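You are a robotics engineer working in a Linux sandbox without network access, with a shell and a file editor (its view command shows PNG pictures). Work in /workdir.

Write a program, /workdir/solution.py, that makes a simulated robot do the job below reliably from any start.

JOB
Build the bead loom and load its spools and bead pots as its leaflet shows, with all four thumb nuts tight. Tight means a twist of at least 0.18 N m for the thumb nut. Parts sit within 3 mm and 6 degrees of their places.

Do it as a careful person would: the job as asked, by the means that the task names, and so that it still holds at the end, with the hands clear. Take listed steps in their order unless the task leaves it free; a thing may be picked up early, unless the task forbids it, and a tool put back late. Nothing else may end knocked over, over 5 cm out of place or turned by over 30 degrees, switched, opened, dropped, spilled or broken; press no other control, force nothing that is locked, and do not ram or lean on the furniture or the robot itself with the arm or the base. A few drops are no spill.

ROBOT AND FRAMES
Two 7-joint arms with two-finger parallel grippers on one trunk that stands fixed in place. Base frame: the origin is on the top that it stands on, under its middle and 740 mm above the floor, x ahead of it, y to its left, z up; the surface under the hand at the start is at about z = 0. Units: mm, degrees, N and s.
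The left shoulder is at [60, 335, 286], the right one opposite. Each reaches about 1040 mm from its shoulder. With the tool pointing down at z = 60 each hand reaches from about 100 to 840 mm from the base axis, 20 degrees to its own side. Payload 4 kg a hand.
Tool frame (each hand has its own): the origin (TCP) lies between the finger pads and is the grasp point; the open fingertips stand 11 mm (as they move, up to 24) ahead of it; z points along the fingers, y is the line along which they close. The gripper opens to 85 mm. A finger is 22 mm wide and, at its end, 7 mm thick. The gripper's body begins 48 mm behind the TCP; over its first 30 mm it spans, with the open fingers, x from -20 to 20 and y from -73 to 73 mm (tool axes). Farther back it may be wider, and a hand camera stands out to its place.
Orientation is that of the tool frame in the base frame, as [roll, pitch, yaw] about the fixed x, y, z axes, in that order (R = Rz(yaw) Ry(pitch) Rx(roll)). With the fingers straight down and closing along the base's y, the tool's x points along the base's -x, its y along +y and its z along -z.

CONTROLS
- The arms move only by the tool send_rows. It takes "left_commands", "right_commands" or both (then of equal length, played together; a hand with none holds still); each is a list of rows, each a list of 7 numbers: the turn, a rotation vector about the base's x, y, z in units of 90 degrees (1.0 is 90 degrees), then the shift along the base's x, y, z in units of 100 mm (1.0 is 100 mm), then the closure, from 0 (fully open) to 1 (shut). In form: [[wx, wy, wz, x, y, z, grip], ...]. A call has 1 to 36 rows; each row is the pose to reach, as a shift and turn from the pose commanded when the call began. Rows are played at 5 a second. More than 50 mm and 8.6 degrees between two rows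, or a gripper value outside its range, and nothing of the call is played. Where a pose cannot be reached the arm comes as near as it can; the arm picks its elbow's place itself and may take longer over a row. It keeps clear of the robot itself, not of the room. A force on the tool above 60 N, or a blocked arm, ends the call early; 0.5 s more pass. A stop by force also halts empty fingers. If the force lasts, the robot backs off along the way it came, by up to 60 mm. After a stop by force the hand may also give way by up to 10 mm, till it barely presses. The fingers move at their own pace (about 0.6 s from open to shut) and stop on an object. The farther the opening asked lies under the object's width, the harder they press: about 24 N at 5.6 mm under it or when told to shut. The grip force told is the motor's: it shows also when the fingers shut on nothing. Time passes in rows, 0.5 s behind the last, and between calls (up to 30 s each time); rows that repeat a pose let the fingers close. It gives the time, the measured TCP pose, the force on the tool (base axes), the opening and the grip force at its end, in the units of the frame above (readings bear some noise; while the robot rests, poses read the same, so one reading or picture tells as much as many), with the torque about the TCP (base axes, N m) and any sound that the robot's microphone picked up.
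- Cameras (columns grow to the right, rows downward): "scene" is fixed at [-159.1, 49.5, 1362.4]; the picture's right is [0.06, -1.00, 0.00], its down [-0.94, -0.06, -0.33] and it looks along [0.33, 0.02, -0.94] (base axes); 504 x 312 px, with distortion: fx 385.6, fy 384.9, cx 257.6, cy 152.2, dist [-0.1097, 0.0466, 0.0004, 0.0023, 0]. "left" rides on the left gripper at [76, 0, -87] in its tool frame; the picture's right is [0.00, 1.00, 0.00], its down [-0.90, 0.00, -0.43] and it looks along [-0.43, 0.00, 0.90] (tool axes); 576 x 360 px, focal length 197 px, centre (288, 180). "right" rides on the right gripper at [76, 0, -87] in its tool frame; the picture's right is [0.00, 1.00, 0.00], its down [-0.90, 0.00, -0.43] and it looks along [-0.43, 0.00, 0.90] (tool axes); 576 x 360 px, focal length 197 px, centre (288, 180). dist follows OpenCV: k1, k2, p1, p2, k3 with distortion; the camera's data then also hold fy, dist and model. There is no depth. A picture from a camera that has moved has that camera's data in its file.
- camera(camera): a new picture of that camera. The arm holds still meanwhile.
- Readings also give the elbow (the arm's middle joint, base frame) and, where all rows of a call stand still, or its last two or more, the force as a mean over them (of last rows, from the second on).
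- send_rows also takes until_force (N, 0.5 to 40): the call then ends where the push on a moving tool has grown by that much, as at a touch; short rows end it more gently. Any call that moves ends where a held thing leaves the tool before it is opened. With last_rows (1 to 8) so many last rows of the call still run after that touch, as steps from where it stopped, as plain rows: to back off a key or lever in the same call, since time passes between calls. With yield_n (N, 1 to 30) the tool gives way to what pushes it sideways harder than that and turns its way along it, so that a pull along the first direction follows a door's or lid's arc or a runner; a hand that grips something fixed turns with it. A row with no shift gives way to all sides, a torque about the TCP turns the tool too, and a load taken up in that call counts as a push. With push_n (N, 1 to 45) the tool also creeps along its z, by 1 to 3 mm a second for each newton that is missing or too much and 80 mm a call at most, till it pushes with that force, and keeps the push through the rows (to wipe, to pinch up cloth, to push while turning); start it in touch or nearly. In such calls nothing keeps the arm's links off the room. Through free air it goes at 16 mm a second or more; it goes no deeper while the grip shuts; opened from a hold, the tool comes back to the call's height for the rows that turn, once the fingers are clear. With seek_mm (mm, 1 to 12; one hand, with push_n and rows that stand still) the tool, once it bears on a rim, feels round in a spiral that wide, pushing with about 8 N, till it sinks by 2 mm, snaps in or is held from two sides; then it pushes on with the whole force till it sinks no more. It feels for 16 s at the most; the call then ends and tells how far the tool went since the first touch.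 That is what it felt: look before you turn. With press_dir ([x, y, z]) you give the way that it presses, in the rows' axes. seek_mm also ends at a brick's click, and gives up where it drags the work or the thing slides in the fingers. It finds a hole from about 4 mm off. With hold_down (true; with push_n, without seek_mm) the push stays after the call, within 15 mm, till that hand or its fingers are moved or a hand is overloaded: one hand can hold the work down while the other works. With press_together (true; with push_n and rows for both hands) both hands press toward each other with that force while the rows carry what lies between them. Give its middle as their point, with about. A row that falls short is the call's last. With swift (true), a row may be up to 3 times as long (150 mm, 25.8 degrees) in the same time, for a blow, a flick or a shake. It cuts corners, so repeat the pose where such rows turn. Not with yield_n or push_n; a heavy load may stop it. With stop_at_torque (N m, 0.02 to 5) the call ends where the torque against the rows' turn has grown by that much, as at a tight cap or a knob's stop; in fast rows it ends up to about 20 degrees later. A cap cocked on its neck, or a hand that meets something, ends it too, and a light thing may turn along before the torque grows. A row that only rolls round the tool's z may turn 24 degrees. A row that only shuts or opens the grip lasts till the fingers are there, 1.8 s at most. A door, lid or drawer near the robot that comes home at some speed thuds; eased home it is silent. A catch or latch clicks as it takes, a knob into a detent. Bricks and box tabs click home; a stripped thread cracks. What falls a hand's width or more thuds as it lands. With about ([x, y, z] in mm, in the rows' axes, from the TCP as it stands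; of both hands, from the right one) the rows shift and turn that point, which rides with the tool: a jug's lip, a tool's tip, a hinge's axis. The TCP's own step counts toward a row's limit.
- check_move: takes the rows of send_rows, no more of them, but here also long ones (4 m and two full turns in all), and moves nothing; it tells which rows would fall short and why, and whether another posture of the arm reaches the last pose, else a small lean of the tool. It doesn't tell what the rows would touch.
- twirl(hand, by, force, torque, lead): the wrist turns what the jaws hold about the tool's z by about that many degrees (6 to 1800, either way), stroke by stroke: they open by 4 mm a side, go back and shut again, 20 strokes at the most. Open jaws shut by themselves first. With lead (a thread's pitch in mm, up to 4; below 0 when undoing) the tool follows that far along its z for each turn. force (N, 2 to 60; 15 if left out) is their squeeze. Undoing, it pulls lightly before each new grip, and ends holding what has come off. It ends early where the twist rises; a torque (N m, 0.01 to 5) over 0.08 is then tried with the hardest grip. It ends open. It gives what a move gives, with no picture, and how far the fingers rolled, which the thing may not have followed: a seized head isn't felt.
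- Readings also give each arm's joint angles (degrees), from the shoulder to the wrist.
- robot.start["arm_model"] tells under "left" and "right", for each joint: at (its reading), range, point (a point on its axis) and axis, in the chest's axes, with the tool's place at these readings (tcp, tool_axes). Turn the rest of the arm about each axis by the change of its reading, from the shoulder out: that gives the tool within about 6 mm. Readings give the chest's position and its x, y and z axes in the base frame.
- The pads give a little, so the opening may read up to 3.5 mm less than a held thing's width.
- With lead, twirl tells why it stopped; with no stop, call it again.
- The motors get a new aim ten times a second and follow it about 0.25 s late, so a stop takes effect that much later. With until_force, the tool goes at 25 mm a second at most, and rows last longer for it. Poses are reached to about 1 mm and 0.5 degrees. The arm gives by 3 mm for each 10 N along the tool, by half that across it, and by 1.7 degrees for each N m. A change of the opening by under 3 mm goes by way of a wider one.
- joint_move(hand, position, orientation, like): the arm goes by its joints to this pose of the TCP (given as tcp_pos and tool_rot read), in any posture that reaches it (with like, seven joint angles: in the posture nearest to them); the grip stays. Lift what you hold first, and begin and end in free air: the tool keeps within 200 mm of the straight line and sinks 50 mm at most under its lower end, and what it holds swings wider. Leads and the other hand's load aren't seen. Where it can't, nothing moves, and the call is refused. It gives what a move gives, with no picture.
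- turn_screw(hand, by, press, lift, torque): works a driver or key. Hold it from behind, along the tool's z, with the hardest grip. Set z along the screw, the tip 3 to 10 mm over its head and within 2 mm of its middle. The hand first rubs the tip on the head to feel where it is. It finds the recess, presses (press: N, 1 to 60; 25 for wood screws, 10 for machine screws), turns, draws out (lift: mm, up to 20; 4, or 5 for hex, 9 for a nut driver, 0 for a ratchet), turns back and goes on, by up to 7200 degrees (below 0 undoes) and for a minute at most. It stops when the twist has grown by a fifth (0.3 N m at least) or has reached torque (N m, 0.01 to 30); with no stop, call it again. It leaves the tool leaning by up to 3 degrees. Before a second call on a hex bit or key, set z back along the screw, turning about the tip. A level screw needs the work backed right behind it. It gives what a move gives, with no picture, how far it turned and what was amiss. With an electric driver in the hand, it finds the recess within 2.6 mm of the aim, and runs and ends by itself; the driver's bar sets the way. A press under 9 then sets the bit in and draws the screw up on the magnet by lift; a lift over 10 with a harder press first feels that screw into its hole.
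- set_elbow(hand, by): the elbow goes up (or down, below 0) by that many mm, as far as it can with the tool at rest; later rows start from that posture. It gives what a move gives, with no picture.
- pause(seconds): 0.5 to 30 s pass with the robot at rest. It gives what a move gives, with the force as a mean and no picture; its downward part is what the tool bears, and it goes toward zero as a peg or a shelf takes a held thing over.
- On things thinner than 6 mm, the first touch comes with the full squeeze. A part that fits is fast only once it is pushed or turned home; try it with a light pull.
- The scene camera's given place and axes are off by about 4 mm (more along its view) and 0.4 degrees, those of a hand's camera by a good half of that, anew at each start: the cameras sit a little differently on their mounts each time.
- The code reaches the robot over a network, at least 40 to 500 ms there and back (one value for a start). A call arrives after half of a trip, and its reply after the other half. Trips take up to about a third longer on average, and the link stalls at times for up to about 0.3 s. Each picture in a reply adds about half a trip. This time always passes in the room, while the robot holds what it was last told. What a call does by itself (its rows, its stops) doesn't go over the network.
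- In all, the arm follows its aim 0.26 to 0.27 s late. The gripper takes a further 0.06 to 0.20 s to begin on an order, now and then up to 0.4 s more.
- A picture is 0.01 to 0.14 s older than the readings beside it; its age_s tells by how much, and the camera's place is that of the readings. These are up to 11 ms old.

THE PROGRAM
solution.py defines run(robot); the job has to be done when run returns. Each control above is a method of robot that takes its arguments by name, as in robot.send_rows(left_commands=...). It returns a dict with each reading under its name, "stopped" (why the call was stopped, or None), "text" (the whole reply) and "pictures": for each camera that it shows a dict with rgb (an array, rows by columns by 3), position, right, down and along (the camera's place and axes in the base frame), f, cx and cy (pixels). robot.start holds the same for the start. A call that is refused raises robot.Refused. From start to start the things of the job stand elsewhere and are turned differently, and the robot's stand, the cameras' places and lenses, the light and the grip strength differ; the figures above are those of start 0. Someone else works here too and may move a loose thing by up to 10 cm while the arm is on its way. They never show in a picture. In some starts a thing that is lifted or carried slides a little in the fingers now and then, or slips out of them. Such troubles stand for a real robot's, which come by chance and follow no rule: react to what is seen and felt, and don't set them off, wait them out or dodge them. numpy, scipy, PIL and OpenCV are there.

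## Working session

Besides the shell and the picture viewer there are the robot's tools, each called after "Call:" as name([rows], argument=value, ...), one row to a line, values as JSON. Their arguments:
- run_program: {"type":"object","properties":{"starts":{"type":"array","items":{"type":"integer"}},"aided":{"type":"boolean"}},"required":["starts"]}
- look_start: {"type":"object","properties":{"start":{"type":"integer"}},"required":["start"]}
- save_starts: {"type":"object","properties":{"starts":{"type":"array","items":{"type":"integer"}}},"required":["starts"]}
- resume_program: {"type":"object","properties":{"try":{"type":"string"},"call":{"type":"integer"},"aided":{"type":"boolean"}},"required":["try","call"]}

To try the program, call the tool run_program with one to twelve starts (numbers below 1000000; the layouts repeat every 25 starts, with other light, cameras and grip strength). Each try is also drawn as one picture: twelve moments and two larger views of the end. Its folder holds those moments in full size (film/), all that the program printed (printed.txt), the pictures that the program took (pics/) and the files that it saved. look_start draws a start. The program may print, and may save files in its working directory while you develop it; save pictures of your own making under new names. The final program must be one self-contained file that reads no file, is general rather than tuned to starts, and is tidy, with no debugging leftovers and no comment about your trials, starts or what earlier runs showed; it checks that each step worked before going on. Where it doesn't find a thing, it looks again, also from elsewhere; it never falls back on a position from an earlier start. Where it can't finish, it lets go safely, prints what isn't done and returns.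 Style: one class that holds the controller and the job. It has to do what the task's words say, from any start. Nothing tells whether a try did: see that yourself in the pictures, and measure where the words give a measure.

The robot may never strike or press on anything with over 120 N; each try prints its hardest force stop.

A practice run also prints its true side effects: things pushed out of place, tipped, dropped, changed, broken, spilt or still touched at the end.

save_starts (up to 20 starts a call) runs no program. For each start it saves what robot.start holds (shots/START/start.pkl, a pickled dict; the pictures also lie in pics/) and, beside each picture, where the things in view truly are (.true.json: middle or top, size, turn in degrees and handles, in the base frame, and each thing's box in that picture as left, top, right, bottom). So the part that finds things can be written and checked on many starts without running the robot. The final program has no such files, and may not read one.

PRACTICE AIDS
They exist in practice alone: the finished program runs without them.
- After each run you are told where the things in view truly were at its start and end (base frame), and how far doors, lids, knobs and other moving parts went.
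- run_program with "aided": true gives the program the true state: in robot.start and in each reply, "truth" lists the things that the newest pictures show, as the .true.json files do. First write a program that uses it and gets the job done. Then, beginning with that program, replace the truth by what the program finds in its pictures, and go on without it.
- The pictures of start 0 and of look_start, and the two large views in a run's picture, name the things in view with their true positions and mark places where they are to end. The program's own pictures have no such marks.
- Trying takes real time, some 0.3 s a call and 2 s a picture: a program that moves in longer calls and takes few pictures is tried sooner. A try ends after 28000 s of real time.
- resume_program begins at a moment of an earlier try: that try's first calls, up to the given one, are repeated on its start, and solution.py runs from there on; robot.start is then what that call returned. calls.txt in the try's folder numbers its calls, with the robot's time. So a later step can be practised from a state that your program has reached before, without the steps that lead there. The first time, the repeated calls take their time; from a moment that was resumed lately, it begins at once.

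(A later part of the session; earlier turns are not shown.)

```bash
cd /workdir && cat src/a_geom.py src/b_parts.py
```

```text
"""Builds the bead loom and loads its bead pots and spools as its leaflet shows.

Units are mm, degrees and N. A pose is a 4 x 4 matrix in the robot's base frame.
"""
from collections import Counter
from functools import cache
from itertools import islice, product
from types import SimpleNamespace

import cv2
import numpy as np
from scipy import ndimage
from scipy.sparse.csgraph import dijkstra
from scipy.spatial import KDTree
from scipy.spatial.transform import Rotation

# ---------------------------------------------------------------- geometry


def pose(shift=(0, 0, 0), turn=(0, 0, 0)):
    """The pose with this position and this rotation vector."""
    m = np.eye(4)
    m[:3, :3] = Rotation.from_rotvec(turn, degrees=True).as_matrix()
    m[:3, 3] = shift
    return m


def spin(yaw):
    return pose(turn=(0, 0, yaw))


def pitch(angle):
    return pose(turn=(0, angle, 0))


def raised(m, height):
    """A pose, or each of many, moved straight up."""
    m = m.copy()
    m[..., 2, 3] += height
    return m


def inverse(m):
    return np.linalg.inv(m)


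def carry(m, points):
    """Points taken out of the frame m (or out of each of many)."""
    return np.asarray(points, float) @ np.swapaxes(m[..., :3, :3], -1, -2) + m[..., None, :3, 3]


def turn_between(a, b):
    """The rotation vector, in base axes, that turns the pose a into b."""
    return Rotation.from_matrix(b[..., :3, :3] @ np.swapaxes(a[..., :3, :3], -1, -2)).as_rotvec(degrees=True)


def norm(v):
    return np.linalg.norm(v, axis=-1)


def grid(*axes):
    return np.stack(np.meshgrid(*axes, indexing='ij'), -1).reshape(-1, len(axes)).astype(float)


def span(low, high, step):
    """Evenly spread values from low to high, at most step apart."""
    return np.linspace(low, high, int(np.ceil((high - low) / step)) + 1)


def box(low, high, stuff):
    low, high = np.array(low, float), np.array(high, float)
    return SimpleNamespace(round=False, centre=(low + high) / 2, half=(high - low) / 2, stuff=stuff)


def rod(radius, z0, z1, stuff, x=0, y=0):
    """A cylinder along z."""
    return SimpleNamespace(round=True, centre=np.array([x, y, (z0 + z1) / 2]),
                           half=np.array([radius, radius, (z1 - z0) / 2]), stuff=stuff)


def inside(solids, points):
    found = np.zeros(len(points), bool)
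    for s in solids:
        d = np.abs(points - s.centre)
        if s.round:
            found |= (norm(d[:, :2]) < s.half[0]) & (d[:, 2] < s.half[2])
        else:
            found |= (d < s.half).all(1)
    return found


def ray_entry(s, eye, rays, shrink=0.0):
    """Where each ray eye + t * ray enters the solid, as t; infinite where it misses."""
    origin, half = eye - s.centre, s.half - shrink
    rays = np.where(np.abs(rays) < 1e-9, 1e-9, rays)
    a, b = (-half - origin) / rays, (half - origin) / rays
    near, far = np.minimum(a, b), np.maximum(a, b)
    if s.round:
        square = (rays[:, :2] ** 2).sum(1)
        middle = -(rays[:, :2] @ origin[:2]) / square
        chord = np.sqrt(np.maximum(middle ** 2 - (origin[:2] @ origin[:2] - half[0] ** 2) / square, 0))
        enter, leave = np.maximum(middle - chord, near[:, 2]), np.minimum(middle + chord, far[:, 2])
    else:
        enter, leave = near.max(1), far.min(1)
    return np.where((enter < leave) & (enter > 0), enter, np.inf)


def skin(s, step):
    """Points all over a solid's surface."""
    z = span(-s.half[2], s.half[2], step)
    if not s.round:
        points = grid(span(-s.half[0], s.half[0], step), span(-s.half[1], s.half[1], step), z)
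        return s.centre + points[(np.abs(points) > s.half - 1e-6).any(1)]
    rings = [(s.half[0], h) for h in z] + [(r, h) for r in span(0, s.half[0], step)[:-1] for h in z[[0, -1]]]
    return s.centre + np.vstack([circle(r, max(int(2 * np.pi * r / step), 8))[0] + (0, 0, h) for r, h in rings])


def prism(profile, half, step):
    """Points all over a body with this outline in y and z, from -half to half in x."""
    profile = np.array(profile, np.float32)
    rim = np.vstack([np.linspace(a, b, int(norm(b - a) / step) + 1, endpoint=False)
                     for a, b in zip(profile, np.roll(profile, -1, 0))])
    face = grid(*(span(low, high, step) for low, high in zip(profile.min(0), profile.max(0))))
    face = face[[cv2.pointPolygonTest(profile, point, False) > 0 for point in face]]
    return np.vstack([np.insert(rim, 0, x, 1) for x in span(-half, half, step)] + [np.insert(face, 0, x, 1) for x in (-half, half)])


def circle(radius, count):
    """Points round the z axis, with their tangents and outward directions."""
    angle = (np.arange(count) + 0.5) * 2 * np.pi / count
    out = np.c_[np.cos(angle), np.sin(angle), np.zeros(count)]
    return radius * out, np.cross((0, 0, 1), out), out


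def sharp_edges(solids, step):
    """Points on the outer edges of a body made of solids, with their tangents."""
    found = []
    for s in solids:
        if s.round:
            points, along, out = circle(s.half[0], max(int(2 * np.pi * s.half[0] / step), 8))
            found += [(s.centre + points + (0, 0, z), along, out, np.cross(out, along))
                      for z in (-s.half[2], s.half[2])]
            continue
        for axis in range(3):
            along, u, v = np.roll(np.eye(3), -axis, 0)
            count = max(int(2 * s.half[axis] / step), 2)
            line = s.centre + np.outer((np.arange(count) + 0.5) / count * 2 - 1, along * s.half)
            found += [(line + (i * u + j * v) * s.half, *np.tile([[along], [u], [v]], (1, count, 1)))
                      for i in (-1, 1) for j in (-1, 1)]
    points, along, u, v = (np.vstack(column) for column in zip(*found))
    filled = sum(inside(solids, points + 0.3 * (i * u + j * v)).astype(int) for i in (-1, 1) for j in (-1, 1))
    return points[filled % 2 == 1], along[filled % 2 == 1]


# ---------------------------------------------------------------- the kit


def shape(solids, holes=(), grips=(), lifts=(), rests=((0, 0, 0),), leans=(), flips=(), step=3.0, round_about_z=False):
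    """The model of a part.

    holes: (x, y, z, radius) of each hole's mouth.
    grips: (point, closing axis, width, how far the fingertips go past the point).
    lifts: more such grips, good only for taking it out of a tight place.
    rests: the turns in which it can lie; the first ones are the handiest.
    leans: the turns in which it may lean on something.
    flips: the poses, other than turns about z of a round part, in which it looks the same.
    """
    points, along = sharp_edges([s for s in solids if s.stuff != 'coil'], step)
    for x, y, z, radius in holes:
        rim, tangent, _ = circle(radius, max(int(2 * np.pi * radius / step), 10))
        points, along = np.vstack([points, rim + (x, y, z)]), np.vstack([along, tangent])
    cloud = np.vstack([skin(s, 1.4 * step) for s in solids])
    middle = (cloud.min(0) + cloud.max(0)) / 2
    core = grid(*(span(low + 1, high - 1, step) for low, high in zip(cloud.min(0), cloud.max(0))))
    lying = []
    for turn in (*rests, *leans):
        m = pose(turn=turn) @ pose(-middle)
        lying.append(raised(m, -carry(m, cloud)[:, 2].min()))
    return SimpleNamespace(solids=solids, holes=holes, grips=grips, lifts=lifts, edge_points=points, edge_along=along,
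                           cloud=cloud, core=core[inside(solids, core)], middle=middle,
                           radius=norm(cloud - middle).max(), step=step,
                           rests=lying[:len(rests)], leans=lying[len(rests):],
                           flips=[np.eye(4), *flips], round=round_about_z)


def pot(colour):
    return shape([rod(13, 0, 25, colour), rod(14, 25, 31, colour)],
                 grips=[((0, 0, 26), Y, 28, 12)], lifts=[((0, 0, 15.5), Z, 31, 6)],
                 rests=[(0, 0, 0), (0, 88, 0), (0, 180, 0)], round_about_z=True)


def spool(colour):
    return shape([rod(13.5, 0, 2, 'white'), rod(12, 2, 34, colour), rod(13.5, 34, 36, 'white')],
                 holes=[(0, 0, 0, 3.5), (0, 0, 36, 3.5)],
                 grips=[((0, 0, 32), Y, 26.5, 16)], lifts=[((0, 0, 18), Z, 36, 6)],
                 rests=[(0, 0, 0), (0, 90, 0)], flips=[pose((0, 0, 36), (0, 180, 0))], round_about_z=True)


X, Y, Z = np.eye(3)
STUDS = [(u, v) for u in (78, -78) for v in (26, -54)]
SHAPES = {
    'base': shape([box((-145, -70, 0), (145, 70, 18), 'wood')]
                  + [rod(3, 18, 94, 'steel', u, v) for u, v in STUDS]
                  + [rod(3, 18, 30, 'wood', u / 78 * 102, v) for u, v in STUDS],
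                  holes=[(u, -26, 18, 14.5) for u in (-40, 0, 40)] + [(u, 50, 18, 4.1) for u in (-28, 28)], step=4.5),
    'rack': shape([box((-140, -16, 0), (140, 16, 14), 'wood')]
                  + [rod(2.3, 14, 20, 'steel', u, 0) for u in (-81, -27, 27, 81)],
                  holes=[(u, 0, 14, 4.1) for u in (-122, 122)], flips=[spin(180)], step=4.5),
    'cheek': shape([box((-35.5, -8, 0), (-13.5, 8, 52), 'walnut'), box((-13.5, -8, 0), (15, 8, 35), 'walnut'),
                    box((15, -8, 0), (24, 8, 23), 'walnut'), box((24, -8, 0), (35.5, 8, 35), 'walnut')],
                   holes=[(-24.5, 0, 52, 3.45), (-0.5, 0, 35, 3.45)],
                   grips=[((-24.5, 0, 36), Y, 16, 16), ((-24.5, 0, 44), Y, 16, 6), ((-4, 0, 26), Y, 16, 12)],
                   lifts=[((0, 0, 24), X, 71, 6), ((-24.5, 0, 46), X, 22, 6), ((29.5, 0, 28), Y, 16, 8)],
                   rests=[(0, 0, 0), (90, 0, 0), (-90, 0, 0), (0, -90, 0)]),
    'roller': shape([rod(10, -30.5, 30.5, 'wood'), rod(4, -52, 52, 'steel'),
                     rod(12.3, 52, 62.5, 'black'), rod(12.3, -62.5, -52, 'black')],
                    grips=[((0, 0, z), Y, 20, 6) for z in (0, -16, 16)],
                    rests=[(0, 90, 0)], flips=[pitch(180)], round_about_z=True),
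    'comb': shape([box((-10, -52, 0), (10, 52, 12), 'wood'), box((-3.5, -26, 12), (3.5, 26, 19), 'coil')],
                  holes=[(0, y, z, 3.5) for y in (-40, 40) for z in (0, 12)],
                  grips=[((0, y, 6), X, 20, 3.5) for y in (0, -18, 18)] + [((0, y, 9), X, 20, 3) for y in (0, -18, 18)],
                  lifts=[((0, y, 16.5), X, 7.2, 2.4) for y in (0, -14, 14)] + [((0, 0, 9.5), Z, 19, 6)],
                  rests=[(0, 0, 0), (0, 90, 0), (0, 133, 0)], flips=[spin(180)]),
    'nut': shape([rod(9, 0, 6, 'brass'), rod(12.9, 6, 16, 'brass')], holes=[(0, 0, 0, 3), (0, 0, 16, 3)],
                 grips=[((0, 0, z), Y, 25.7, depth) for z, depth in ((11, 4.5), (8.5, 3), (13, 3))], lifts=[((0, 0, 8), Z, 16, 6)],
                 rests=[(0, 0, 0), (0, 57, 0), (0, 90, 0), (0, 180, 0)], leans=[(0, 28, 0), (0, 140, 0)],
                 step=2.5, round_about_z=True),
    'pin': shape([rod(3.4, 0, 13, 'steel'), rod(8, 13, 23, 'black'), rod(3, 23, 62, 'steel')],
                 grips=[((0, 0, 44), Y, 6, 13)], lifts=[((0, 0, 18), Y, 16, 4)],
                 rests=[(0, 0, 0), (0, 97, 0)], leans=[(0, 72, 0), (0, 45, 0)], step=2.0, round_about_z=True),
    'leaflet': shape([box((6, -210, -2), (303, 210, 0), 'white')], step=9.0),
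    'red pot': pot('red'), 'white pot': pot('white'), 'teal pot': pot('teal'),
    'blue spool': spool('blue'), 'yellow spool': spool('yellow'),
}

# Each stuff's brightness, red less green and green less blue (logarithms, from the green mat's), and their spread.
COLOURS = {
    'mat': ((-0.2, 0, 0), (0.7, 0.03, 0.04)),
    'grey mat': ((0, 0.06, -0.04), (0.7, 0.03, 0.05)),
    'wood': ((-0.1, 0.23, 0.18), (0.6, 0.045, 0.07)),
    'walnut': ((-0.8, 0.44, 0.21), (0.6, 0.075, 0.11)),
    'brass': ((-0.45, 0.23, 0.54), (0.7, 0.05, 0.12)),
    'steel': ((-0.3, 0.11, 0.02), (0.6, 0.09, 0.15)),
    'coil': ((-0.3, 0.14, 0), (0.4, 0.05, 0.08)),
    'black': ((-1.15, 0.08, -0.04), (0.4, 0.06, 0.11)),
    'white': ((0.3, 0.065, -0.095), (0.4, 0.02, 0.03)),
    'yellow': ((-0.3, 0.28, 0.78), (0.5, 0.04, 0.2)),
    'red': ((-0.7, 1.0, 0), (0.5, 0.3, 0.07)),
    'teal': ((-0.55, -0.7, -0.12), (0.45, 0.25, 0.06)),
    'blue': ((-0.8, -0.3, -0.5), (0.55, 0.12, 0.12)),
}

# The leaflet's steps: the part, its seat on the loom's base, and how far it slides down into it.
STEPS = [
    [('cheek', pose((u / 78 * 102.5, v, 18), (0, 0, 0 if u > 0 else 180)), 76) for u, v in STUDS],
    [('roller', pose((u, -14, 45), (90, 0, 0)), 12) for u in (122, -122)],
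    [('comb', pose((u, -14, 70)), 24) for u in (78, -78)],
    [('nut', pose((u, v, 82)), 5.6) for u, v in STUDS],
    [(name, pose((u, -26, 6)), 12) for name, u in (('red pot', -40), ('white pot', 0), ('teal pot', 40))],
    [('pin', pose((u, 50, 5)), 13) for u in (-28, 28)],
    [(name, pose((u, 50, 28)), 39) for name, u in (('blue spool', -28), ('yellow spool', 28))],
]
STEPS = [[SimpleNamespace(kind=kind, seat=seat, depth=depth) for kind, seat, depth in step] for step in STEPS]
KIT = Counter(place.kind for step in STEPS for place in step)
THREAD = 6.4    # a nut slides down its stud to this height above its seat; the rest takes turning
TWIST = 0.25    # N m, well over the 0.18 that count as tight

# The room, from the far left corner of the green mat.
MAT = (330, 605)
WALLS = (230, 39)
LEAFLETS = [pose((5, y, 0), (0, -60, 0)) for y in (-306, -903)]     # roughly
NEIGHBOUR = -640    # the things of another job lie to the right of this
```

```bash
cd /workdir && cat src/c_arm.py src/d_view.py src/e_fit.py
```

```text
# ---------------------------------------------------------------- the robot's body

DOWN = pitch(180)
MOUNT = np.array([[0, -0.9027, -0.4303, 75.67], [1, 0, 0, 0], [0, -0.4303, 0.9027, -87], [0, 0, 0, 1]])
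WRIST = 310             # from the TCP back to the wrist's middle
TRAVEL = 130            # the hand's lowest point crosses the table at this height
PARKED = (0, -25, 0, 60, 0, 60)
HIGH_POSTURES = [(15, 95, 70), (-5, 95, 55), (-20, 120, 80)]     # shoulder, elbow and wrist, for getting round things


def fingertip(gap):
    """How far the fingertips stand ahead of the TCP."""
    return np.sqrt(57.5 ** 2 - (gap / 2 - 5.7) ** 2) - 33


def hand_boxes(shut, wide):
    """The hand as boxes (low corner, high corner) in the tool's frame, for y >= 0, as its gap goes
    from shut to wide: first the fingers and the palm, then what is mounted on the wrist."""
    y, out, tip, back = shut / 2, wide / 2, fingertip(shut), fingertip(wide)
    return np.array([[(-11.5, y, back - 38), (11.5, out + 7.5, tip)],
                     [(-11, y, back - 40), (11, out + 13.5, tip - 6)],
                     [(-17, y, back - 52), (17, out + 34, tip - 35)],
                     [(-20, 4 + shut / 5, -95), (20, 63 + 0.16 * wide, tip - 50)],
                     [(-20, 0, -100), (20, 40, -48)],
                     [(-59, 0, -125), (-28, 23, -78)],
                     [(36, 0, -123), (100, 25, -77)],
                     [(30, 0, -183), (88, 49, -140)]])


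@cache
def hand_points(shut, wide):
    """Points all over the hand as its gap goes from shut to wide."""
    y, out, tip, back = shut / 2, wide / 2, fingertip(shut), fingertip(wide)
    knuckle = min(61 + 0.17 * wide, 68)
    finger = [(y, tip), (y + 7.5, tip), (out + 7.5, back), (out + 7.5, back - 6), (out + 13.5, back - 6),
              (out + 13.5, back - 38), (y, back - 38)]
    link = [(y, tip - 38), (y + 13.5, tip - 36), (out + 29, back - 43), (out + 31, back - 48), (knuckle, -57 - 0.27 * shut),
            (knuckle, -70 - 0.27 * wide), (41, -100), (0, -100), (0, -48)]
    palm = [(y + 1, tip - 42), (out + 15, back - 42), (41, -75), (41, -130), (0, -130), (0, -48)]
    half = np.vstack([prism(finger, 11.3, 4), prism(link, 15, 7), prism(palm, 20, 8)])
    mounted = [skin(box(low * (1, 0, 1) - high * Y, high, 'black'), 9) for low, high in hand_boxes(shut, wide)[5:]]
    return np.vstack([half, half * (1, -1, 1), skin(rod(39, -135, -92, 'black'), 9), *mounted])


def corners(boxes):
    """The corners of hand boxes and of their mirror images."""
    picks = grid((0, 1), (0, 1), (0, 1))
    points = (boxes[:, :1] + picks * (boxes[:, 1:] - boxes[:, :1])).reshape(-1, 3)
    return np.vstack([points, points * (1, -1, 1)])


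def box_distance(boxes, points):
    """Signed distance of points in the tool's frame from the nearest hand box."""
    x, y, z = (points[..., k].astype(np.float32) for k in range(3))
    y = np.abs(y)
    least = np.full(x.shape, np.inf, np.float32)
    for low, high in boxes.astype(np.float32):
        dx, dz = np.maximum(low[0] - x, x - high[0]), np.maximum(low[2] - z, z - high[2])
        dy = np.maximum(low[1] - y, y - high[1]) if low[1] > 0 else y - high[1]
        outer = np.sqrt(np.maximum(dx, 0) ** 2 + np.maximum(dy, 0) ** 2 + np.maximum(dz, 0) ** 2)
        least = np.minimum(least, outer + np.minimum(np.maximum(np.maximum(dx, dy), dz), 0))
    return least


def balls(points, radius):
    """Rows of x, y, z and radius."""
    points = np.asarray(points, float)
    return np.concatenate([points, np.full(points.shape[:-1] + (1,), float(radius))], -1)


def forward(arm, joints):
    """For rows of joint angles: the tool's poses, and each joint's point and axis."""
    joints = np.atleast_2d(joints)
    turn, shift = np.tile(np.eye(3), (len(joints), 1, 1)), np.tile(arm.chest, (len(joints), 1))
    points, axes = [], []
    for j, (axis, point) in enumerate(zip(arm.axis, arm.point)):
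        cross = np.cross(np.eye(3), axis)
        angle = np.radians(joints[:, j] - arm.at[j])[:, None, None]
        points.append(turn @ point + shift)
        axes.append(turn @ axis)
        turn = turn @ (np.eye(3) + np.sin(angle) * cross + (1 - np.cos(angle)) * cross @ cross)
        shift = points[-1] - turn @ point
    tools = np.tile(np.eye(4), (len(joints), 1, 1))
    tools[:, :3, :3], tools[:, :3, 3] = turn @ arm.tool_axes.T, turn @ arm.tcp + shift
    return tools, np.stack(points, 1), np.stack(axes, 1)


def solve_joints(arm, tools, swivel=0.0, near=None):
    """Elbow-up joint angles for the tool poses, with the third joint at swivel or as in near;
    and whether each pose is reached inside the joints' ranges."""
    if near is None:
        wrist = tools[:, :3, 3] - WRIST * tools[:, :3, 2] - arm.chest - arm.point[0]
        joints = np.tile([0.0, 30, 0, 100, 0, 60, 0], (len(tools), 1))
        joints[:, 2] = swivel
        joints[:, 0] = np.degrees(np.arctan2(wrist[:, 1], wrist[:, 0])) * np.sign(arm.axis[0, 2])
        now, _, axes = forward(arm, joints)
        across = np.cross(now[:, :3, 0], tools[:, :3, 0]) + np.cross(now[:, :3, 1], tools[:, :3, 1])
        aligned = (now[:, :3, :2] * tools[:, :3, :2]).sum((1, 2))
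        joints[:, 6] = np.degrees(np.arctan2((across * axes[:, 6]).sum(1), aligned))
    else:
        joints = np.array(np.broadcast_to(near, (len(tools), 7)), float)
    free = [0, 1, 3, 4, 5, 6]
    low, high = arm.range[:, 0] + 2, arm.range[:, 1] - 2
    for _ in range(16):
        now, points, axes = forward(arm, joints)
        miss = np.c_[tools[:, :3, 3] - now[:, :3, 3], 300 * np.radians(turn_between(now, tools))]
        moves = np.concatenate([np.cross(axes, now[:, None, :3, 3] - points), 300 * axes], 2)[:, free]
        change = np.degrees(np.linalg.solve(moves @ moves.transpose(0, 2, 1) + 25 * np.eye(6), moves @ miss[..., None]))
        joints[:, free] += change[..., 0] / np.maximum(np.abs(change).max(1) / 25, 1)
        joints[:, :6] = np.clip(joints[:, :6], low[:6], high[:6])
    if near is None:
        joints[:, 6] = (joints[:, 6] + 180) % 360 - 180
    return joints, (norm(miss) < 0.5) & (joints[:, 6] > low[6] + 6) & (joints[:, 6] < high[6] - 6)


def arm_balls(arm, joints):
    """Balls that cover the arm from its shoulder to the gripper's body, for rows of joint angles."""
    tools, points, _ = forward(arm, joints)
    flange = tools[:, :3, 3] - 130 * tools[:, :3, 2]
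    links = [(points[:, 1], points[:, 3], 54, 9), (points[:, 3], points[:, 5], 48, 7), (points[:, 5], flange, 42, 7)]
    return np.concatenate([balls(np.linspace(a, b, count + 1, axis=1)[:, 1:], radius)
                           for a, b, radius, count in links], 1)


def stand_balls(arms):
    """Balls that cover the arms' columns and the mast between them."""
    found = [balls(grid([0], [0], range(0, 1000, 25)), 20), balls(grid([0], [0], (10, 40)), 52),
             balls(grid(range(-90, 31, 20), (-12, 12), (85, 110)), 28)]
    for arm in arms:
        x, y, _ = arm.chest + arm.point[0]
        found.append(balls(grid([x], [y], range(0, 310, 25)), 52))
    return np.vstack(found)


# ---------------------------------------------------------------- pictures

FOCAL = 196.6
SIZE = np.array([576, 360])


def project(camera, points):
    """Pixels and depths of points in a hand camera."""
    local = (points - camera[:3, 3]) @ camera[:3, :3]
    return FOCAL * local[..., :2] / np.maximum(local[..., 2:], 1e-3) + (SIZE - 1) / 2, local[..., 2]


def pixel_rays(camera, pixels):
    """The rays through pixels, scaled to unit depth."""
    return np.c_[(pixels - (SIZE - 1) / 2) / FOCAL, np.ones(len(pixels))] @ camera[:3, :3].T


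def hand_screen(mount, gap, margin):
    """For each pixel, the depth at which the camera's own hand hides the view."""
    rays = pixel_rays(mount, grid(np.arange(0.5, SIZE[1], 2), np.arange(0.5, SIZE[0], 2))[:, ::-1])
    depth = np.full(len(rays), 1e4)
    for low, high in [*hand_boxes(gap, gap)[:5], ((-20, 0, -100), (20, 80 * gap / 85, -30))]:
        for side in (1, -1):
            solid = box(low, high, 'black')
            solid.centre[1] *= side
            depth = np.minimum(depth, ray_entry(solid, mount[:3, 3], rays))
    depth = cv2.resize(depth.reshape(SIZE[::-1] // 2).astype(np.float32), SIZE, interpolation=cv2.INTER_NEAREST)
    return cv2.erode(depth, np.ones((2 * margin + 1, 2 * margin + 1)))


def screened(screen, camera, occluders):
    """The screen with these balls painted in."""
    screen = screen.copy()
    pixels, depth = project(camera, occluders[:, :3])
    for (u, v), d, radius in zip(pixels, depth, occluders[:, 3]):
        if d > radius and abs(u) < 2000 and abs(v) < 2000:
            disc = cv2.circle(np.full_like(screen, 1e4), (int(u), int(v)), int(FOCAL * radius / d), float(d), -1)
            np.minimum(screen, disc, out=screen)
    return screen


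def sample(image, pixels, nearest=False):
    """The image's values at any array of pixels."""
    flat = pixels.reshape(-1, 2).astype(np.float32)
    count = len(flat)
    flat = np.resize(flat, (count // 256 + 1, 256, 2))
    values = cv2.remap(image, flat, None, cv2.INTER_NEAREST if nearest else cv2.INTER_LINEAR)
    return values.reshape((-1,) + image.shape[2:])[:count].reshape(pixels.shape[:-1] + image.shape[2:])


def sharpened(rgb):
    """The picture, sharpened till its edges are about as steep as a good camera's."""
    def steepness(image):
        slope = np.hypot(*np.gradient(image.mean(2)))
        return np.sort(slope, None)[-3000:].mean()

    rgb = rgb.astype(np.float32)
    detail, soft = rgb - cv2.GaussianBlur(rgb, (0, 0), 1.0), steepness(cv2.GaussianBlur(rgb, (0, 0), 1.5))
    amounts = [0, 1, 2, 3.5]
    amount = np.interp(2.3 * soft, [steepness(rgb + k * detail) for k in amounts], amounts)
    return np.maximum(rgb + np.float32(amount) * detail, 0)


def light_at(view, pixels):
    """The logarithm of the picture's values, in which a shadow changes no colour."""
    return np.log(sample(view.rgb, pixels) + 10)


def sighted(view, points):
    """Pixels and depths of points, and which of them are in the picture and clear of the robot."""
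    pixels, depth = project(view.camera, points)
    framed = (np.abs(pixels - (SIZE - 1) / 2) < SIZE / 2 - 4).all(-1) & (depth > 30)
    return pixels, depth, framed & (depth < sample(view.screen, pixels, nearest=True))


def find_mat(views):
    """The green mat's far left corner: the mat is cooler in colour than the wood all round it."""
    step, band = 2, 5
    xs, ys = np.arange(0, 760, step), np.arange(-400, 1100, step)
    points = grid(xs, ys, [0]).reshape(len(xs), len(ys), 3)
    contrast, weight = np.zeros((2, 2, len(xs), len(ys)), np.float32)
    for view in views:
        pixels, depth, clear = sighted(view, points)
        warmth = light_at(view, pixels) @ (1, 0, -1)
        for axis in (0, 1):
            smooth = ndimage.uniform_filter1d(warmth, band, axis)
            good = ndimage.minimum_filter1d(clear & (depth < 750), 2 * band + 1, axis) * (300 / np.maximum(depth, 200)) ** 2
            contrast[axis] += good * np.clip(np.roll(smooth, -3, axis) - np.roll(smooth, 3, axis), -0.5, 0.5)
            weight[axis] += good
    rise = contrast / (weight + 0.05)
    deep, wide = (int(length / step) for length in MAT)
    across = ndimage.uniform_filter1d(rise[0], wide, 1, mode='constant', origin=(wide - 1) // 2) * wide
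    along = ndimage.uniform_filter1d(rise[1], deep, 0, mode='constant', origin=(deep - 1) // 2) * deep
    score = (across - np.roll(across, deep, 0) + 2 * along - np.roll(along, wide, 1)) * (ys > 360) * (xs > MAT[0])[:, None]
    i, j = np.unravel_index(score.argmax(), score.shape)
    return np.array([xs[i], ys[j]], float) if min(across[i, j], along[i, j]) > 10 else None


# ---------------------------------------------------------------- fitting models to pictures

LYING = np.array([4, 4, 1e-3, 1e-3, 1e-3, 8])       # how far a fit may shift and turn a thing, along x, y and z
LOOSE = np.array([4, 4, 4, 10, 10, 10])
PINCHED = np.array([2, 0.3, 2, 0.5, 4, 0.5])         # along the tool's axes, between the fingers
FIXED = np.array([0.3, 0.3, 0.3, 0.5, 0.5, 0.5])


def thing(kind, where):
    return SimpleNamespace(kind=kind, pose=where, place=None, moves=0, misses=0, turned=0.0, tight=False)


def middle_of(item):
    return carry(item.pose, [SHAPES[item.kind].middle])[0]


def cloud_of(item):
    return carry(item.pose, SHAPES[item.kind].cloud)


def variants(kind, where):
    """All poses in which a thing looks as it does in this one; a round thing's in steps, from one with y level."""
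    model, turns = SHAPES[kind], [np.eye(4)]
    if model.round:
        level = np.degrees(np.arctan2(where[2, 1], where[2, 0])) if abs(where[2, 2]) < 0.999 else 0
        turns = [spin(level + angle) for angle in range(0, 360, 15)]
    return np.array([where @ turn @ flip for turn in turns for flip in model.flips])


def depth_of(item, eye, rays, shrink=0.0):
    """Where rays from the eye enter each of the thing's solids."""
    turn = item.pose[:3, :3]
    return np.array([ray_entry(s, (eye - item.pose[:3, 3]) @ turn, rays @ turn, shrink) for s in SHAPES[item.kind].solids])


def hidden_by(items, eye, points, shrink):
    hidden, rays = np.zeros(len(points), bool), points - eye
    for item in items:
        offset = middle_of(item) - eye
        near = norm(np.cross(rays, offset)) < SHAPES[item.kind].radius * norm(rays)
        if near.any():
            hidden[near] |= depth_of(item, eye, rays[near], shrink).min(0) < 1
    return hidden


def outline(item, eye):
    """Points on the thing's edges and on its round parts' sides as seen from the eye, with their tangents."""
    model = SHAPES[item.kind]
    points, along = [model.edge_points], [model.edge_along]
    local = (eye - item.pose[:3, 3]) @ item.pose[:3, :3]
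    for s in model.solids:
        offset = (local - s.centre)[:2]
        if s.round and norm(offset) > s.half[0]:
            angle, z = grid(np.arctan2(*offset[::-1]) + np.arccos(s.half[0] / norm(offset)) * np.array([-1, 1]),
                            span(1 - s.half[2], s.half[2] - 1, model.step) if s.half[2] > 2 else []).T
            points.append(s.centre + np.c_[s.half[0] * np.cos(angle), s.half[0] * np.sin(angle), z])
            along.append(np.tile(Z, (len(z), 1)))
    points, along = carry(item.pose, np.vstack(points)), np.vstack(along) @ item.pose[:3, :3].T
    shown = ~hidden_by([item], eye, points, 0.15)
    return points[shown], along[shown]


def match_edges(item, view, others, reach):
    """Looks across the thing's outline for the picture's edges, up to reach pixels away."""
    eye = view.camera[:3, 3]
    points, along = outline(item, eye)
    pixels, depth, clear = sighted(view, points)
    tangent = project(view.camera, points + 0.1 * along)[0] - pixels
    scale = norm(tangent) / 0.1
    clear &= scale * depth > 0.3 * FOCAL
    clear[clear] = ~hidden_by(others, eye, points[clear], -1.0)
    if clear.sum() < 4:
        return None
    points, pixels, depth, tangent = points[clear], pixels[clear], depth[clear], tangent[clear] / scale[clear, None] * 10
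    normal = tangent[:, ::-1] * (1, -1)
    steps = np.arange(-reach - 1, reach + 1.1, 0.5)
    across = pixels[:, None] + steps[:, None] * normal[:, None]
    profile = sum(sample(view.rgb, across + k * tangent[:, None]) for k in (-1, 0, 1)) / 3
    slope = norm((profile[:, 2:] - profile[:, :-2]) / (profile.mean(1, keepdims=True) + 10))
    steps, before, here, after = steps[2:-2], slope[:, :-2], slope[:, 1:-1], slope[:, 2:]
    appeal = ((here > before) & (here >= after)) * here / (here + 0.15) * np.exp(-(steps / reach) ** 2)
    best = np.arange(len(points)), appeal.argmax(1)
    a, b, c = before[best], here[best], after[best]
    offset = steps[best[1]] + np.clip(0.25 * (a - c) / np.minimum(a - 2 * b + c, -1e-6), -0.5, 0.5)
    strength = np.clip((b - 0.03) / 0.12, 0, 1) * (appeal[best] > 0)
    pull = np.c_[FOCAL * normal, -((pixels - (SIZE - 1) / 2) * normal).sum(1)] / depth[:, None] @ view.camera[:3, :3].T
    return SimpleNamespace(view=view, points=points, pull=pull, offset=offset, strength=strength)


def best_views(item, views, count):
    """The views that show most of the thing from nearest."""
    cloud = SHAPES[item.kind].cloud
    cloud = carry(item.pose, cloud[::len(cloud) // 40 + 1])
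    worth = [np.mean(sighted(view, cloud)[2] / norm(cloud - view.camera[:3, 3])) for view in views]
    return [views[i] for i in np.argsort(worth)[::-1][:count] if worth[i] > max(worth) / 4]


def lever(matches, frame):
    """How each edge's offset changes as the points shift and turn about a frame's axes."""
    turning = np.radians(np.cross(matches.points - frame[:3, 3], matches.pull))
    return np.c_[matches.pull @ frame[:3, :3], turning @ frame[:3, :3]]


def robust_step(levers, offsets, strengths, spread, strayed, reach):
    """The step that best brings edges onto their matches, held back by the spread expected of the whole fit."""
    step = np.zeros(len(spread))
    for width in (0.6 * reach, 0.4 * reach, 0.25 * reach):
        weight = strengths / (1 + ((offsets - levers @ step) / width) ** 2) ** 2
        normal = levers.T * weight @ levers + np.diag(2 / spread ** 2)
        step = np.linalg.solve(normal, levers.T @ (weight * offsets) - 2 * strayed / spread ** 2)
    return step


def fit(item, views, others=(), spread=LYING, reaches=(4, 3, 2, 1.5, 1.5), axes=np.eye(3)):
    """The thing, moved along and about the axes till its outline lies on the pictures' edges.
    Its support is the share of the outline that then does."""
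    item, strayed = thing(item.kind, item.pose), np.zeros(6)
    item.support = item.seen = 0.0
    for reach in reaches:
        found = [m for m in (match_edges(item, view, others, reach) for view in views) if m]
        if not found:
            break
        frame = pose(middle_of(item))
        frame[:3, :3] = axes
        levers = np.vstack([lever(m, frame) for m in found])
        offsets, strengths = np.hstack([m.offset for m in found]), np.hstack([m.strength for m in found])
        step = robust_step(levers, offsets, strengths, spread, strayed, reach)
        strayed += step
        item.pose = frame @ pose(step[:3], step[3:]) @ inverse(frame) @ item.pose
        item.support = np.mean(strengths * np.exp(-((offsets - levers @ step) / 0.8) ** 2))
        item.seen = len(offsets)
    return item


def fit_mounts(items, views, others=(), reaches=(6, 4, 3, 2, 1.5, 1.5)):
    """Finds how the cameras really sit on the hands, together with the poses of things that lie on the table."""
    arms = list({view.arm.hand: view.arm for view in views}.values())
    spread = np.r_[np.tile([2.5, 2.5, 5, 0.25, 0.25, 0.25], len(arms)), np.tile(LYING, len(items))]
    for reach in reaches:
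        frames = [pose(middle_of(item)) for item in items]
        levers, offsets, strengths = [], [], []
        for i, item in enumerate(items):
            for m in (match_edges(item, view, [o for o in others if o is not item], reach)
                      for view in best_views(item, views, len(views))):
                if m:
                    rows = np.zeros((len(m.offset), len(arms) + len(items), 6))
                    rows[:, [arm is m.view.arm for arm in arms].index(True)] = -lever(m, m.view.camera)
                    rows[:, len(arms) + i] = lever(m, frames[i])
                    levers.append(rows.reshape(len(rows), -1))
                    offsets.append(m.offset)
                    strengths.append(m.strength / 4)
        strayed = np.zeros((len(arms) + len(items), 6))
        for k, arm in enumerate(arms):
            error = inverse(MOUNT) @ arm.mount
            strayed[k] = np.r_[error[:3, 3], turn_between(np.eye(4), error)]
        steps = robust_step(np.vstack(levers), np.hstack(offsets), np.hstack(strengths), spread, strayed.ravel(), reach)
        steps = [pose(step[:3], step[3:]) for step in steps.reshape(-1, 6)]
        for arm, step in zip(arms, steps):
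            arm.mount = arm.mount @ step
        for item, frame, step in zip(items, frames, steps[len(arms):]):
            item.pose = frame @ step @ inverse(frame) @ item.pose
        for view in views:
            view.camera = view.tool @ view.arm.mount
```

```bash
cd /workdir && cat src/f_find.py src/g_grip.py
```

```text
# ---------------------------------------------------------------- finding things

CELL, LAYER = 2.5, 4.0
SURE, LIKELY = 0.52, 0.42       # scores at which a thing counts as found
GLIMPSED = 0.3                  # and at which one picture confirms a known thing
TONES = np.array([[1 / 3, 1, 0], [1 / 3, -1, 1], [1 / 3, 0, -1]], np.float32)


def mat_tint(views, corner, otherwise):
    """The green mat's colour in these views, which all other colours are told from."""
    cells = grid(corner[0] - span(8, MAT[0] - 8, 10), corner[1] - span(8, MAT[1] - 8, 10), [0])
    tones = [np.zeros((0, 3))]
    for view in views:
        pixels, _, clear = sighted(view, cells)
        tones.append(light_at(view, pixels)[clear] @ TONES)
    tones = np.vstack(tones)
    tones = tones[(np.abs(tones[:, 1] + 0.04) < 0.11) & (tones[:, 0] > 3.8)]
    return np.median(tones, 0) if len(tones) > 100 else otherwise


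def likeness(view, light, stuff):
    """How much these pixel values look like the stuff, from 0 to 1."""
    mean, spread = np.array(COLOURS[stuff], np.float32)
    apart = light @ (TONES / spread) - ((view.arm.tint + mean) / spread).astype(np.float32)
    return 1 / (1 + (np.einsum('...k,...k', apart, apart) / 5) ** 2)


class TableMaps:
    """What the views agree on in level layers over a stretch of the table: edges and colours."""

    def __init__(self, views, low, high):
        self.views = views
        self.xs, self.ys = np.arange(low[0], high[0], CELL), np.arange(low[1], high[1], CELL)
        self.smooth = [np.log(cv2.GaussianBlur(view.rgb, (0, 0), 0.7) + 10) for view in views]
        self.layers = {}

    def layer(self, level):
        if level not in self.layers:
            cells = grid(self.xs, self.ys, [level * LAYER]).astype(np.float32)
            sums, total = np.zeros((2 + len(COLOURS), len(cells)), np.float32), np.zeros(len(cells), np.float32)
            for view, light in zip(self.views, self.smooth):
                distance = norm(cells - view.camera[:3, 3].astype(np.float32))
                shown = np.flatnonzero(distance < 520)
                shown = shown[sighted(view, cells[shown])[2]]
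                if len(shown):
                    around = cells[shown] + 1.5 * np.array([X, -X, Y, -Y])[:, None]
                    values = sample(light, project(view.camera, around)[0])
                    dx, dy = values[0] - values[1], values[2] - values[3]
                    xx, yy, xy = (np.einsum('nk,nk->n', a, b) for a, b in ((dx, dx), (dy, dy), (dx, dy)))
                    weight = (250 / np.maximum(distance[shown], 200)) ** 3
                    edges = [(xx - yy) / (xx + yy + 0.03), 2 * xy / (xx + yy + 0.03)]
                    mean = values.mean(0)
                    sums[:, shown] += weight * np.array(edges + [likeness(view, mean, stuff) for stuff in COLOURS])
                    total[shown] += weight
            maps = (sums / (total + 0.1)).reshape(-1, len(self.xs), len(self.ys))
            self.layers[level] = dict(zip(['along y', 'aslant', *COLOURS], maps))
        return self.layers[level]

    def weighted_sum(self, name, points, weights):
        """The sum of a map's values at the points, for every shift of the points from cell to cell."""
        total = np.zeros((len(self.xs), len(self.ys)), np.float32)
        rows, columns = total.shape
        for (i, j, level), weight in zip(np.round(points / (CELL, CELL, LAYER)).astype(int), weights):
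            if abs(i) < rows and abs(j) < columns:
                source = self.layer(max(level, 0))[name][max(i, 0):rows + min(i, 0), max(j, 0):columns + min(j, 0)]
                total[max(-i, 0):rows + min(-i, 0), max(-j, 0):columns + min(-j, 0)] += np.float32(weight) * source
        return total

    def likely_poses(self, kind, rest, count):
        """The places and headings at which a thing lying in this way matches the maps best."""
        item, above = thing(kind, rest), np.array([0.1, 0.1, 400])
        points, along = outline(item, above)
        level = np.flatnonzero(np.abs(along[:, 2]) < 0.7)
        level = level[np.linspace(0, len(level) - 1, min(len(level), 60)).astype(int)]
        points, heading = points[level], np.arctan2(along[level, 1], along[level, 0])
        patches = {stuff: spots[::len(spots) // 8 + 1] for stuff, spots in top_patches(item).items()}
        if SHAPES[kind].round and abs(rest[2, 2]) > 0.99:
            yaws = [0]
        else:
            yaws = span(0, 360, np.degrees(4 / SHAPES[kind].radius))[:-1]
            if any(np.allclose(rest @ flip, spin(180) @ rest, atol=0.1) for flip in SHAPES[kind].flips):
                yaws = yaws[yaws < 180]
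        best, best_yaw = np.zeros((2, len(self.xs), len(self.ys)), np.float32)
        for yaw in yaws:
            turned, double = carry(spin(yaw), points), 2 * (heading + np.radians(yaw))
            edges = (self.weighted_sum('along y', turned, -np.cos(double) / len(points))
                     + self.weighted_sum('aslant', turned, -np.sin(double) / len(points)))
            colour = sum(self.weighted_sum(stuff, carry(spin(yaw), spots), np.full(len(spots), 1 / len(spots)))
                         for stuff, spots in patches.items()) / len(patches)
            score = colour * (edges + 0.1)
            best_yaw[score > best] = yaw
            best = np.maximum(best, score)
        i, j = np.nonzero((best == ndimage.maximum_filter(best, 7)) & (best > 0.04))
        order = np.argsort(-best[i, j])[:count]
        return [(best[a, b], pose((self.xs[a], self.ys[b], 0), (0, 0, best_yaw[a, b])) @ rest) for a, b in zip(i[order], j[order])]

    def odd_spots(self):
        """Places where something lies that is neither a mat nor wood."""
        layer = self.layer(1)
        seen = sum(layer[stuff] for stuff in COLOURS)
        plain = layer['mat'] + layer['grey mat'] + layer['wood']
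        i, j = np.nonzero(ndimage.binary_opening(plain < 0.2 * seen, np.ones((2, 2))))
        return np.c_[self.xs[i], self.ys[j]]


def top_patches(item):
    """For each stuff, points just under the thing's surface where it shows from above."""
    model = SHAPES[item.kind]
    cloud = cloud_of(item)
    step = max(model.radius / 30, 1)
    spots = grid(*(span(cloud[:, k].min(), cloud[:, k].max(), step) for k in (0, 1)), [0])
    eye = np.array([0.1, 0.1, 1e4])
    depth = depth_of(item, eye, spots - eye, 1.5)
    spots[:, 2] = eye[2] * (1 - depth.min(0))
    stuffs = np.array([s.stuff for s in model.solids])[depth.argmin(0)]
    shown = np.isfinite(spots[:, 2])
    return {stuff: spots[shown & (stuffs == stuff)] for stuff in set(stuffs[shown])
            if np.sum(shown & (stuffs == stuff)) > 0.03 * shown.sum()}


def colour_match(item, views, others):
    """How well the thing's colours agree with the pictures, from 0 to 1."""
    model = SHAPES[item.kind]
    cloud = cloud_of(item)
    stuffs = np.array([s.stuff for s in model.solids])
    found = {}
    for view in views:
        eye, pixels = view.camera[:3, 3], project(view.camera, cloud)[0].clip(0, SIZE)
        step = max(np.sqrt(np.ptp(pixels, axis=0).prod() / 900), 1)
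        rays = pixel_rays(view.camera, grid(*(span(pixels[:, k].min(), pixels[:, k].max(), step) for k in (0, 1))))
        depth = depth_of(item, eye, rays, 0.8)
        hit = np.isfinite(depth.min(0))
        points, solid = eye + rays[hit] * depth.min(0)[hit, None], depth.argmin(0)[hit]
        pixels, _, clear = sighted(view, points)
        clear &= ~hidden_by(others, eye, points, -1.0)
        for stuff in set(stuffs[solid[clear]]):
            light = light_at(view, pixels[clear & (stuffs[solid] == stuff)])
            found.setdefault(stuff, []).extend(likeness(view, light, stuff))
    share = np.sqrt([len(values) for values in found.values()])
    return float(np.prod([np.mean(values) + 0.02 for values in found.values()] ** (share / share.sum()))) if found else 0.0


def judged(item, views, others, spread=LYING, **options):
    """The thing fitted to its best views, with a score from 0 to 1 for being there."""
    views = best_views(item, views, 6)
    others = [o for o in others if o is not item]
    item = fit(item, views, others, spread, **options)
    item.colour = colour_match(item, views, others) if item.seen else 0.0
    item.score = item.support * np.sqrt(item.colour)
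    return item


def overlap(a, b):
    """Whether two things take up the same room."""
    if norm(middle_of(a) - middle_of(b)) > SHAPES[a.kind].radius + SHAPES[b.kind].radius:
        return False
    return any(inside(SHAPES[q.kind].solids, carry(inverse(q.pose) @ p.pose, SHAPES[p.kind].core)).mean() > 0.2
               for p, q in ((a, b), (b, a)))


def tilt_from(rest, where):
    """The angle between the sides that are up in two poses of a thing."""
    return np.degrees(np.arccos(np.clip(rest[2, :3] @ where[2, :3], -1, 1)))


def standing(item):
    """The thing set straight on the table, the rack or the base if it nearly stands so, else None."""
    model = SHAPES[item.kind]
    for variant in variants(item.kind, item.pose):
        if tilt_from(model.rests[0], variant) < 11:
            turn = variant[:3, :3] @ model.rests[0][:3, :3].T
            where = spin(np.degrees(np.arctan2(turn[1, 0] - turn[0, 1], turn[0, 0] + turn[1, 1]))) @ model.rests[0]
            shift = middle_of(item) - carry(where, [model.middle])[0]
            for floor in (0, 14, 18):
                if abs(shift[2] - floor) < 3.5:
                    return thing(item.kind, pose((shift[0], shift[1], floor)) @ where)
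    return None


def settled(item, views, others):
    """The thing fitted in the way that it lies: standing straight, or else leaning or tumbled."""
    starts = [item]
    if SHAPES[item.kind].round and len(SHAPES[item.kind].flips) == 1:
        widest = max(SHAPES[item.kind].solids, key=lambda s: s.half[0] ** 2 * min(s.half[2], 10))
        starts.append(thing(item.kind, item.pose @ pose(2 * widest.centre, (0, 180, 0))))
    found = [judged(t, views, others) for t in [standing(item)] if t]
    for start in starts:
        leaning = judged(start, views, others, LOOSE)
        bottom = cloud_of(leaning)[:, 2].min()
        leaning.score -= 0.04 + max(-1.5 - bottom, 0) / 20
        found.append(judged(standing(leaning), views, others) if standing(leaning) else leaning)
    return max(found, key=lambda t: t.score)


def all_rests(kind):
    """The ways in which a thing may lie or lean, on the table or on something low."""
    return [raised(rest, lift) for rest in SHAPES[kind].rests + SHAPES[kind].leans for lift in (0, 8, 16)]


def proposals(maps, kind, rests, known):
    """Things of this kind that the maps suggest, the likeliest first."""
    poses = sorted((p for rest in rests for p in maps.likely_poses(kind, rest, 40)), key=lambda p: -p[0])
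    items = (thing(kind, where) for _, where in poses)
    return (t for t in items if not any(overlap(t, other) for other in known))


def find_things(maps, wanted, known):
    """Looks in the maps for the wanted number of each kind; first as they usually lie, then in any way."""
    found = []

    def choose(candidates, least):
        for item in sorted(candidates, key=lambda t: -t.score):
            lacking = wanted[item.kind] - sum(t.kind == item.kind for t in found)
            if item.score > least and lacking > 0 and not any(overlap(item, t) for t in known + found):
                found.append(item)

    def propose(kind, rests, count):
        return islice(proposals(maps, kind, rests, known + found), count)

    for kind in sorted(+wanted, key=lambda k: -SHAPES[k].radius):
        candidates = [judged(t, maps.views, known + found) for t in propose(kind, SHAPES[kind].rests[:1], wanted[kind] + 6)]
        choose([settled(t, maps.views, known + found) for t in candidates if t.score > 0.4], SURE)
    candidates = []
    for kind, count in (wanted - Counter(t.kind for t in found)).items():
        candidates += [settled(t, maps.views, known + found) for t in propose(kind, all_rests(kind), 30 * count)]
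    choose(candidates, LIKELY)
    return found


# ---------------------------------------------------------------- grips

STEEPEST = 64                           # the most that the hand leans from straight down
MARGINS = (1.5, 3, 5, 8)                # room beside the hand
MARGIN_COSTS = np.array([np.inf, 5, 2, 0.5, 0])
RELIEF_REACH = 230

# How the open hand may stand to its grip: (wider than the part by, off its middle by, leaning by, turned by).
SQUARELY = [(extra, 0, 0, 0) for extra in (17, 11, 7)]
ASKEW = [(extra, aside, lean, turn) for extra, aside in ((17, 0), (11, 0), (5, 0), (28, 0), (26, 8), (26, -8), (42, 16), (42, -16))
         for lean in (0, 10, -10, 20, -20) for turn in (0, 20, -20)]


@cache
def grips_of(kind):
    """The ways to hold a part: the tool's pose in the part's frame, the point held (in the tool's),
    the part's width there, how unsure the hold is, and whether it is exact enough for seating the part."""
    model, found = SHAPES[kind], []
    sites = [(site, min(rank, 1), True) for rank, site in enumerate(model.grips)] + [(site, 3, False) for site in model.lifts]
    for (point, axis, width, depth), rank, exact in sites:
        angles = [0] if model.round and axis[2] else range(0, 360, 15)
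        sides = [1] if model.round and not axis[2] else [1, -1]
        offsets = [(aside, deep, (aside != 0) + (deep < depth)) for aside in (0, -7, 7) for deep in {depth, min(depth, 4)}]
        for angle, side, (aside, deep, cost) in product(angles, sides, offsets + [(-9, 2, 6), (9, 2, 6)]):
            ahead = pose(turn=axis * angle)[:3, :3] @ np.roll(axis, 1)
            tool, held = pose(point), np.array([aside, 0, fingertip(width) - deep])
            tool[:3, :3] = np.c_[np.cross(side * axis, ahead), side * axis, ahead]
            tool = tool @ pose(-held)
            if box_distance(hand_boxes(width, width), carry(inverse(tool), model.cloud)).min() > -0.6:
                found.append(SimpleNamespace(tool=tool, held=held, width=width, cost=rank + cost, exact=exact))
    return found


def awkwardness(tools):
    """What it costs to come at a part with these tool poses: the hand's lean, and the slope along which it closes."""
    lean = np.degrees(np.arccos(np.clip(-tools[..., 2, 2], -1, 1)))
    slope = np.degrees(np.arcsin(np.clip(np.abs(tools[..., 2, 1]), 0, 1)))
    return np.where((lean < STEEPEST) & (slope < 35), (lean / 20) ** 2 + (slope / 9) ** 2, np.inf)


def lowest(tools, points):
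    return (tools[..., 2, :3] @ points.T).min(-1) + tools[..., 2, 3]


def relief(middle, items, discs=(), walls=(np.inf, np.inf)):
    """How high the hand has to stay round a place, mm by mm, for each of the margins."""
    low = np.floor(middle[:2]) - RELIEF_REACH
    heights = np.zeros((2 * RELIEF_REACH,) * 2, np.float32)
    for x, y, z, radius in sorted(discs, key=lambda disc: disc[2] + disc[3]):
        cv2.circle(heights, (int(y - low[1]), int(x - low[0])), int(round(radius)), float(z + radius), -1)
    for item in items:
        cloud = cloud_of(item)[:, :2] - low
        (i0, j0), (i1, j1) = np.clip([cloud.min(0) - 1, cloud.max(0) + 2], 0, len(heights)).astype(int)
        if i0 < i1 and j0 < j1:
            eye = np.array([*middle[:2], 1e7])
            spots = grid(low[0] + np.arange(i0, i1) + 0.5, low[1] + np.arange(j0, j1) + 0.5, [0])
            tops = eye[2] * (1 - depth_of(item, eye, spots - eye).min(0))
            heights[i0:i1, j0:j1] = np.maximum(heights[i0:i1, j0:j1], tops.reshape(i1 - i0, j1 - j0))
    i, j = np.clip(walls - low, 0, len(heights)).astype(int)
    heights[i:] = heights[:, j:] = 1e4
    brushes = [(np.hypot(*np.mgrid[-8:9, -8:9]) <= margin).astype(np.uint8) for margin in MARGINS]
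    return SimpleNamespace(low=low, maps=np.stack([cv2.dilate(heights, brush) + 2 for brush in brushes], -1))


def margins_kept(ground, tools, points):
    """For each tool pose, how many of the margins the hand's points keep as they come straight down to it."""
    kept = np.full(len(tools), len(MARGINS))
    for some in (points[::23], points[::5], points):
        for batch in np.array_split(np.flatnonzero(kept), len(some) * np.count_nonzero(kept) // 400000 + 1):
            x, y, z = np.moveaxis(carry(tools[batch], some), -1, 0)
            i, j = (np.clip(v - start, 0, len(ground.maps) - 1).astype(int) for v, start in zip((x, y), ground.low))
            kept[batch] = (z[..., None] > ground.maps[i, j]).all(1).sum(1)
    return kept
```

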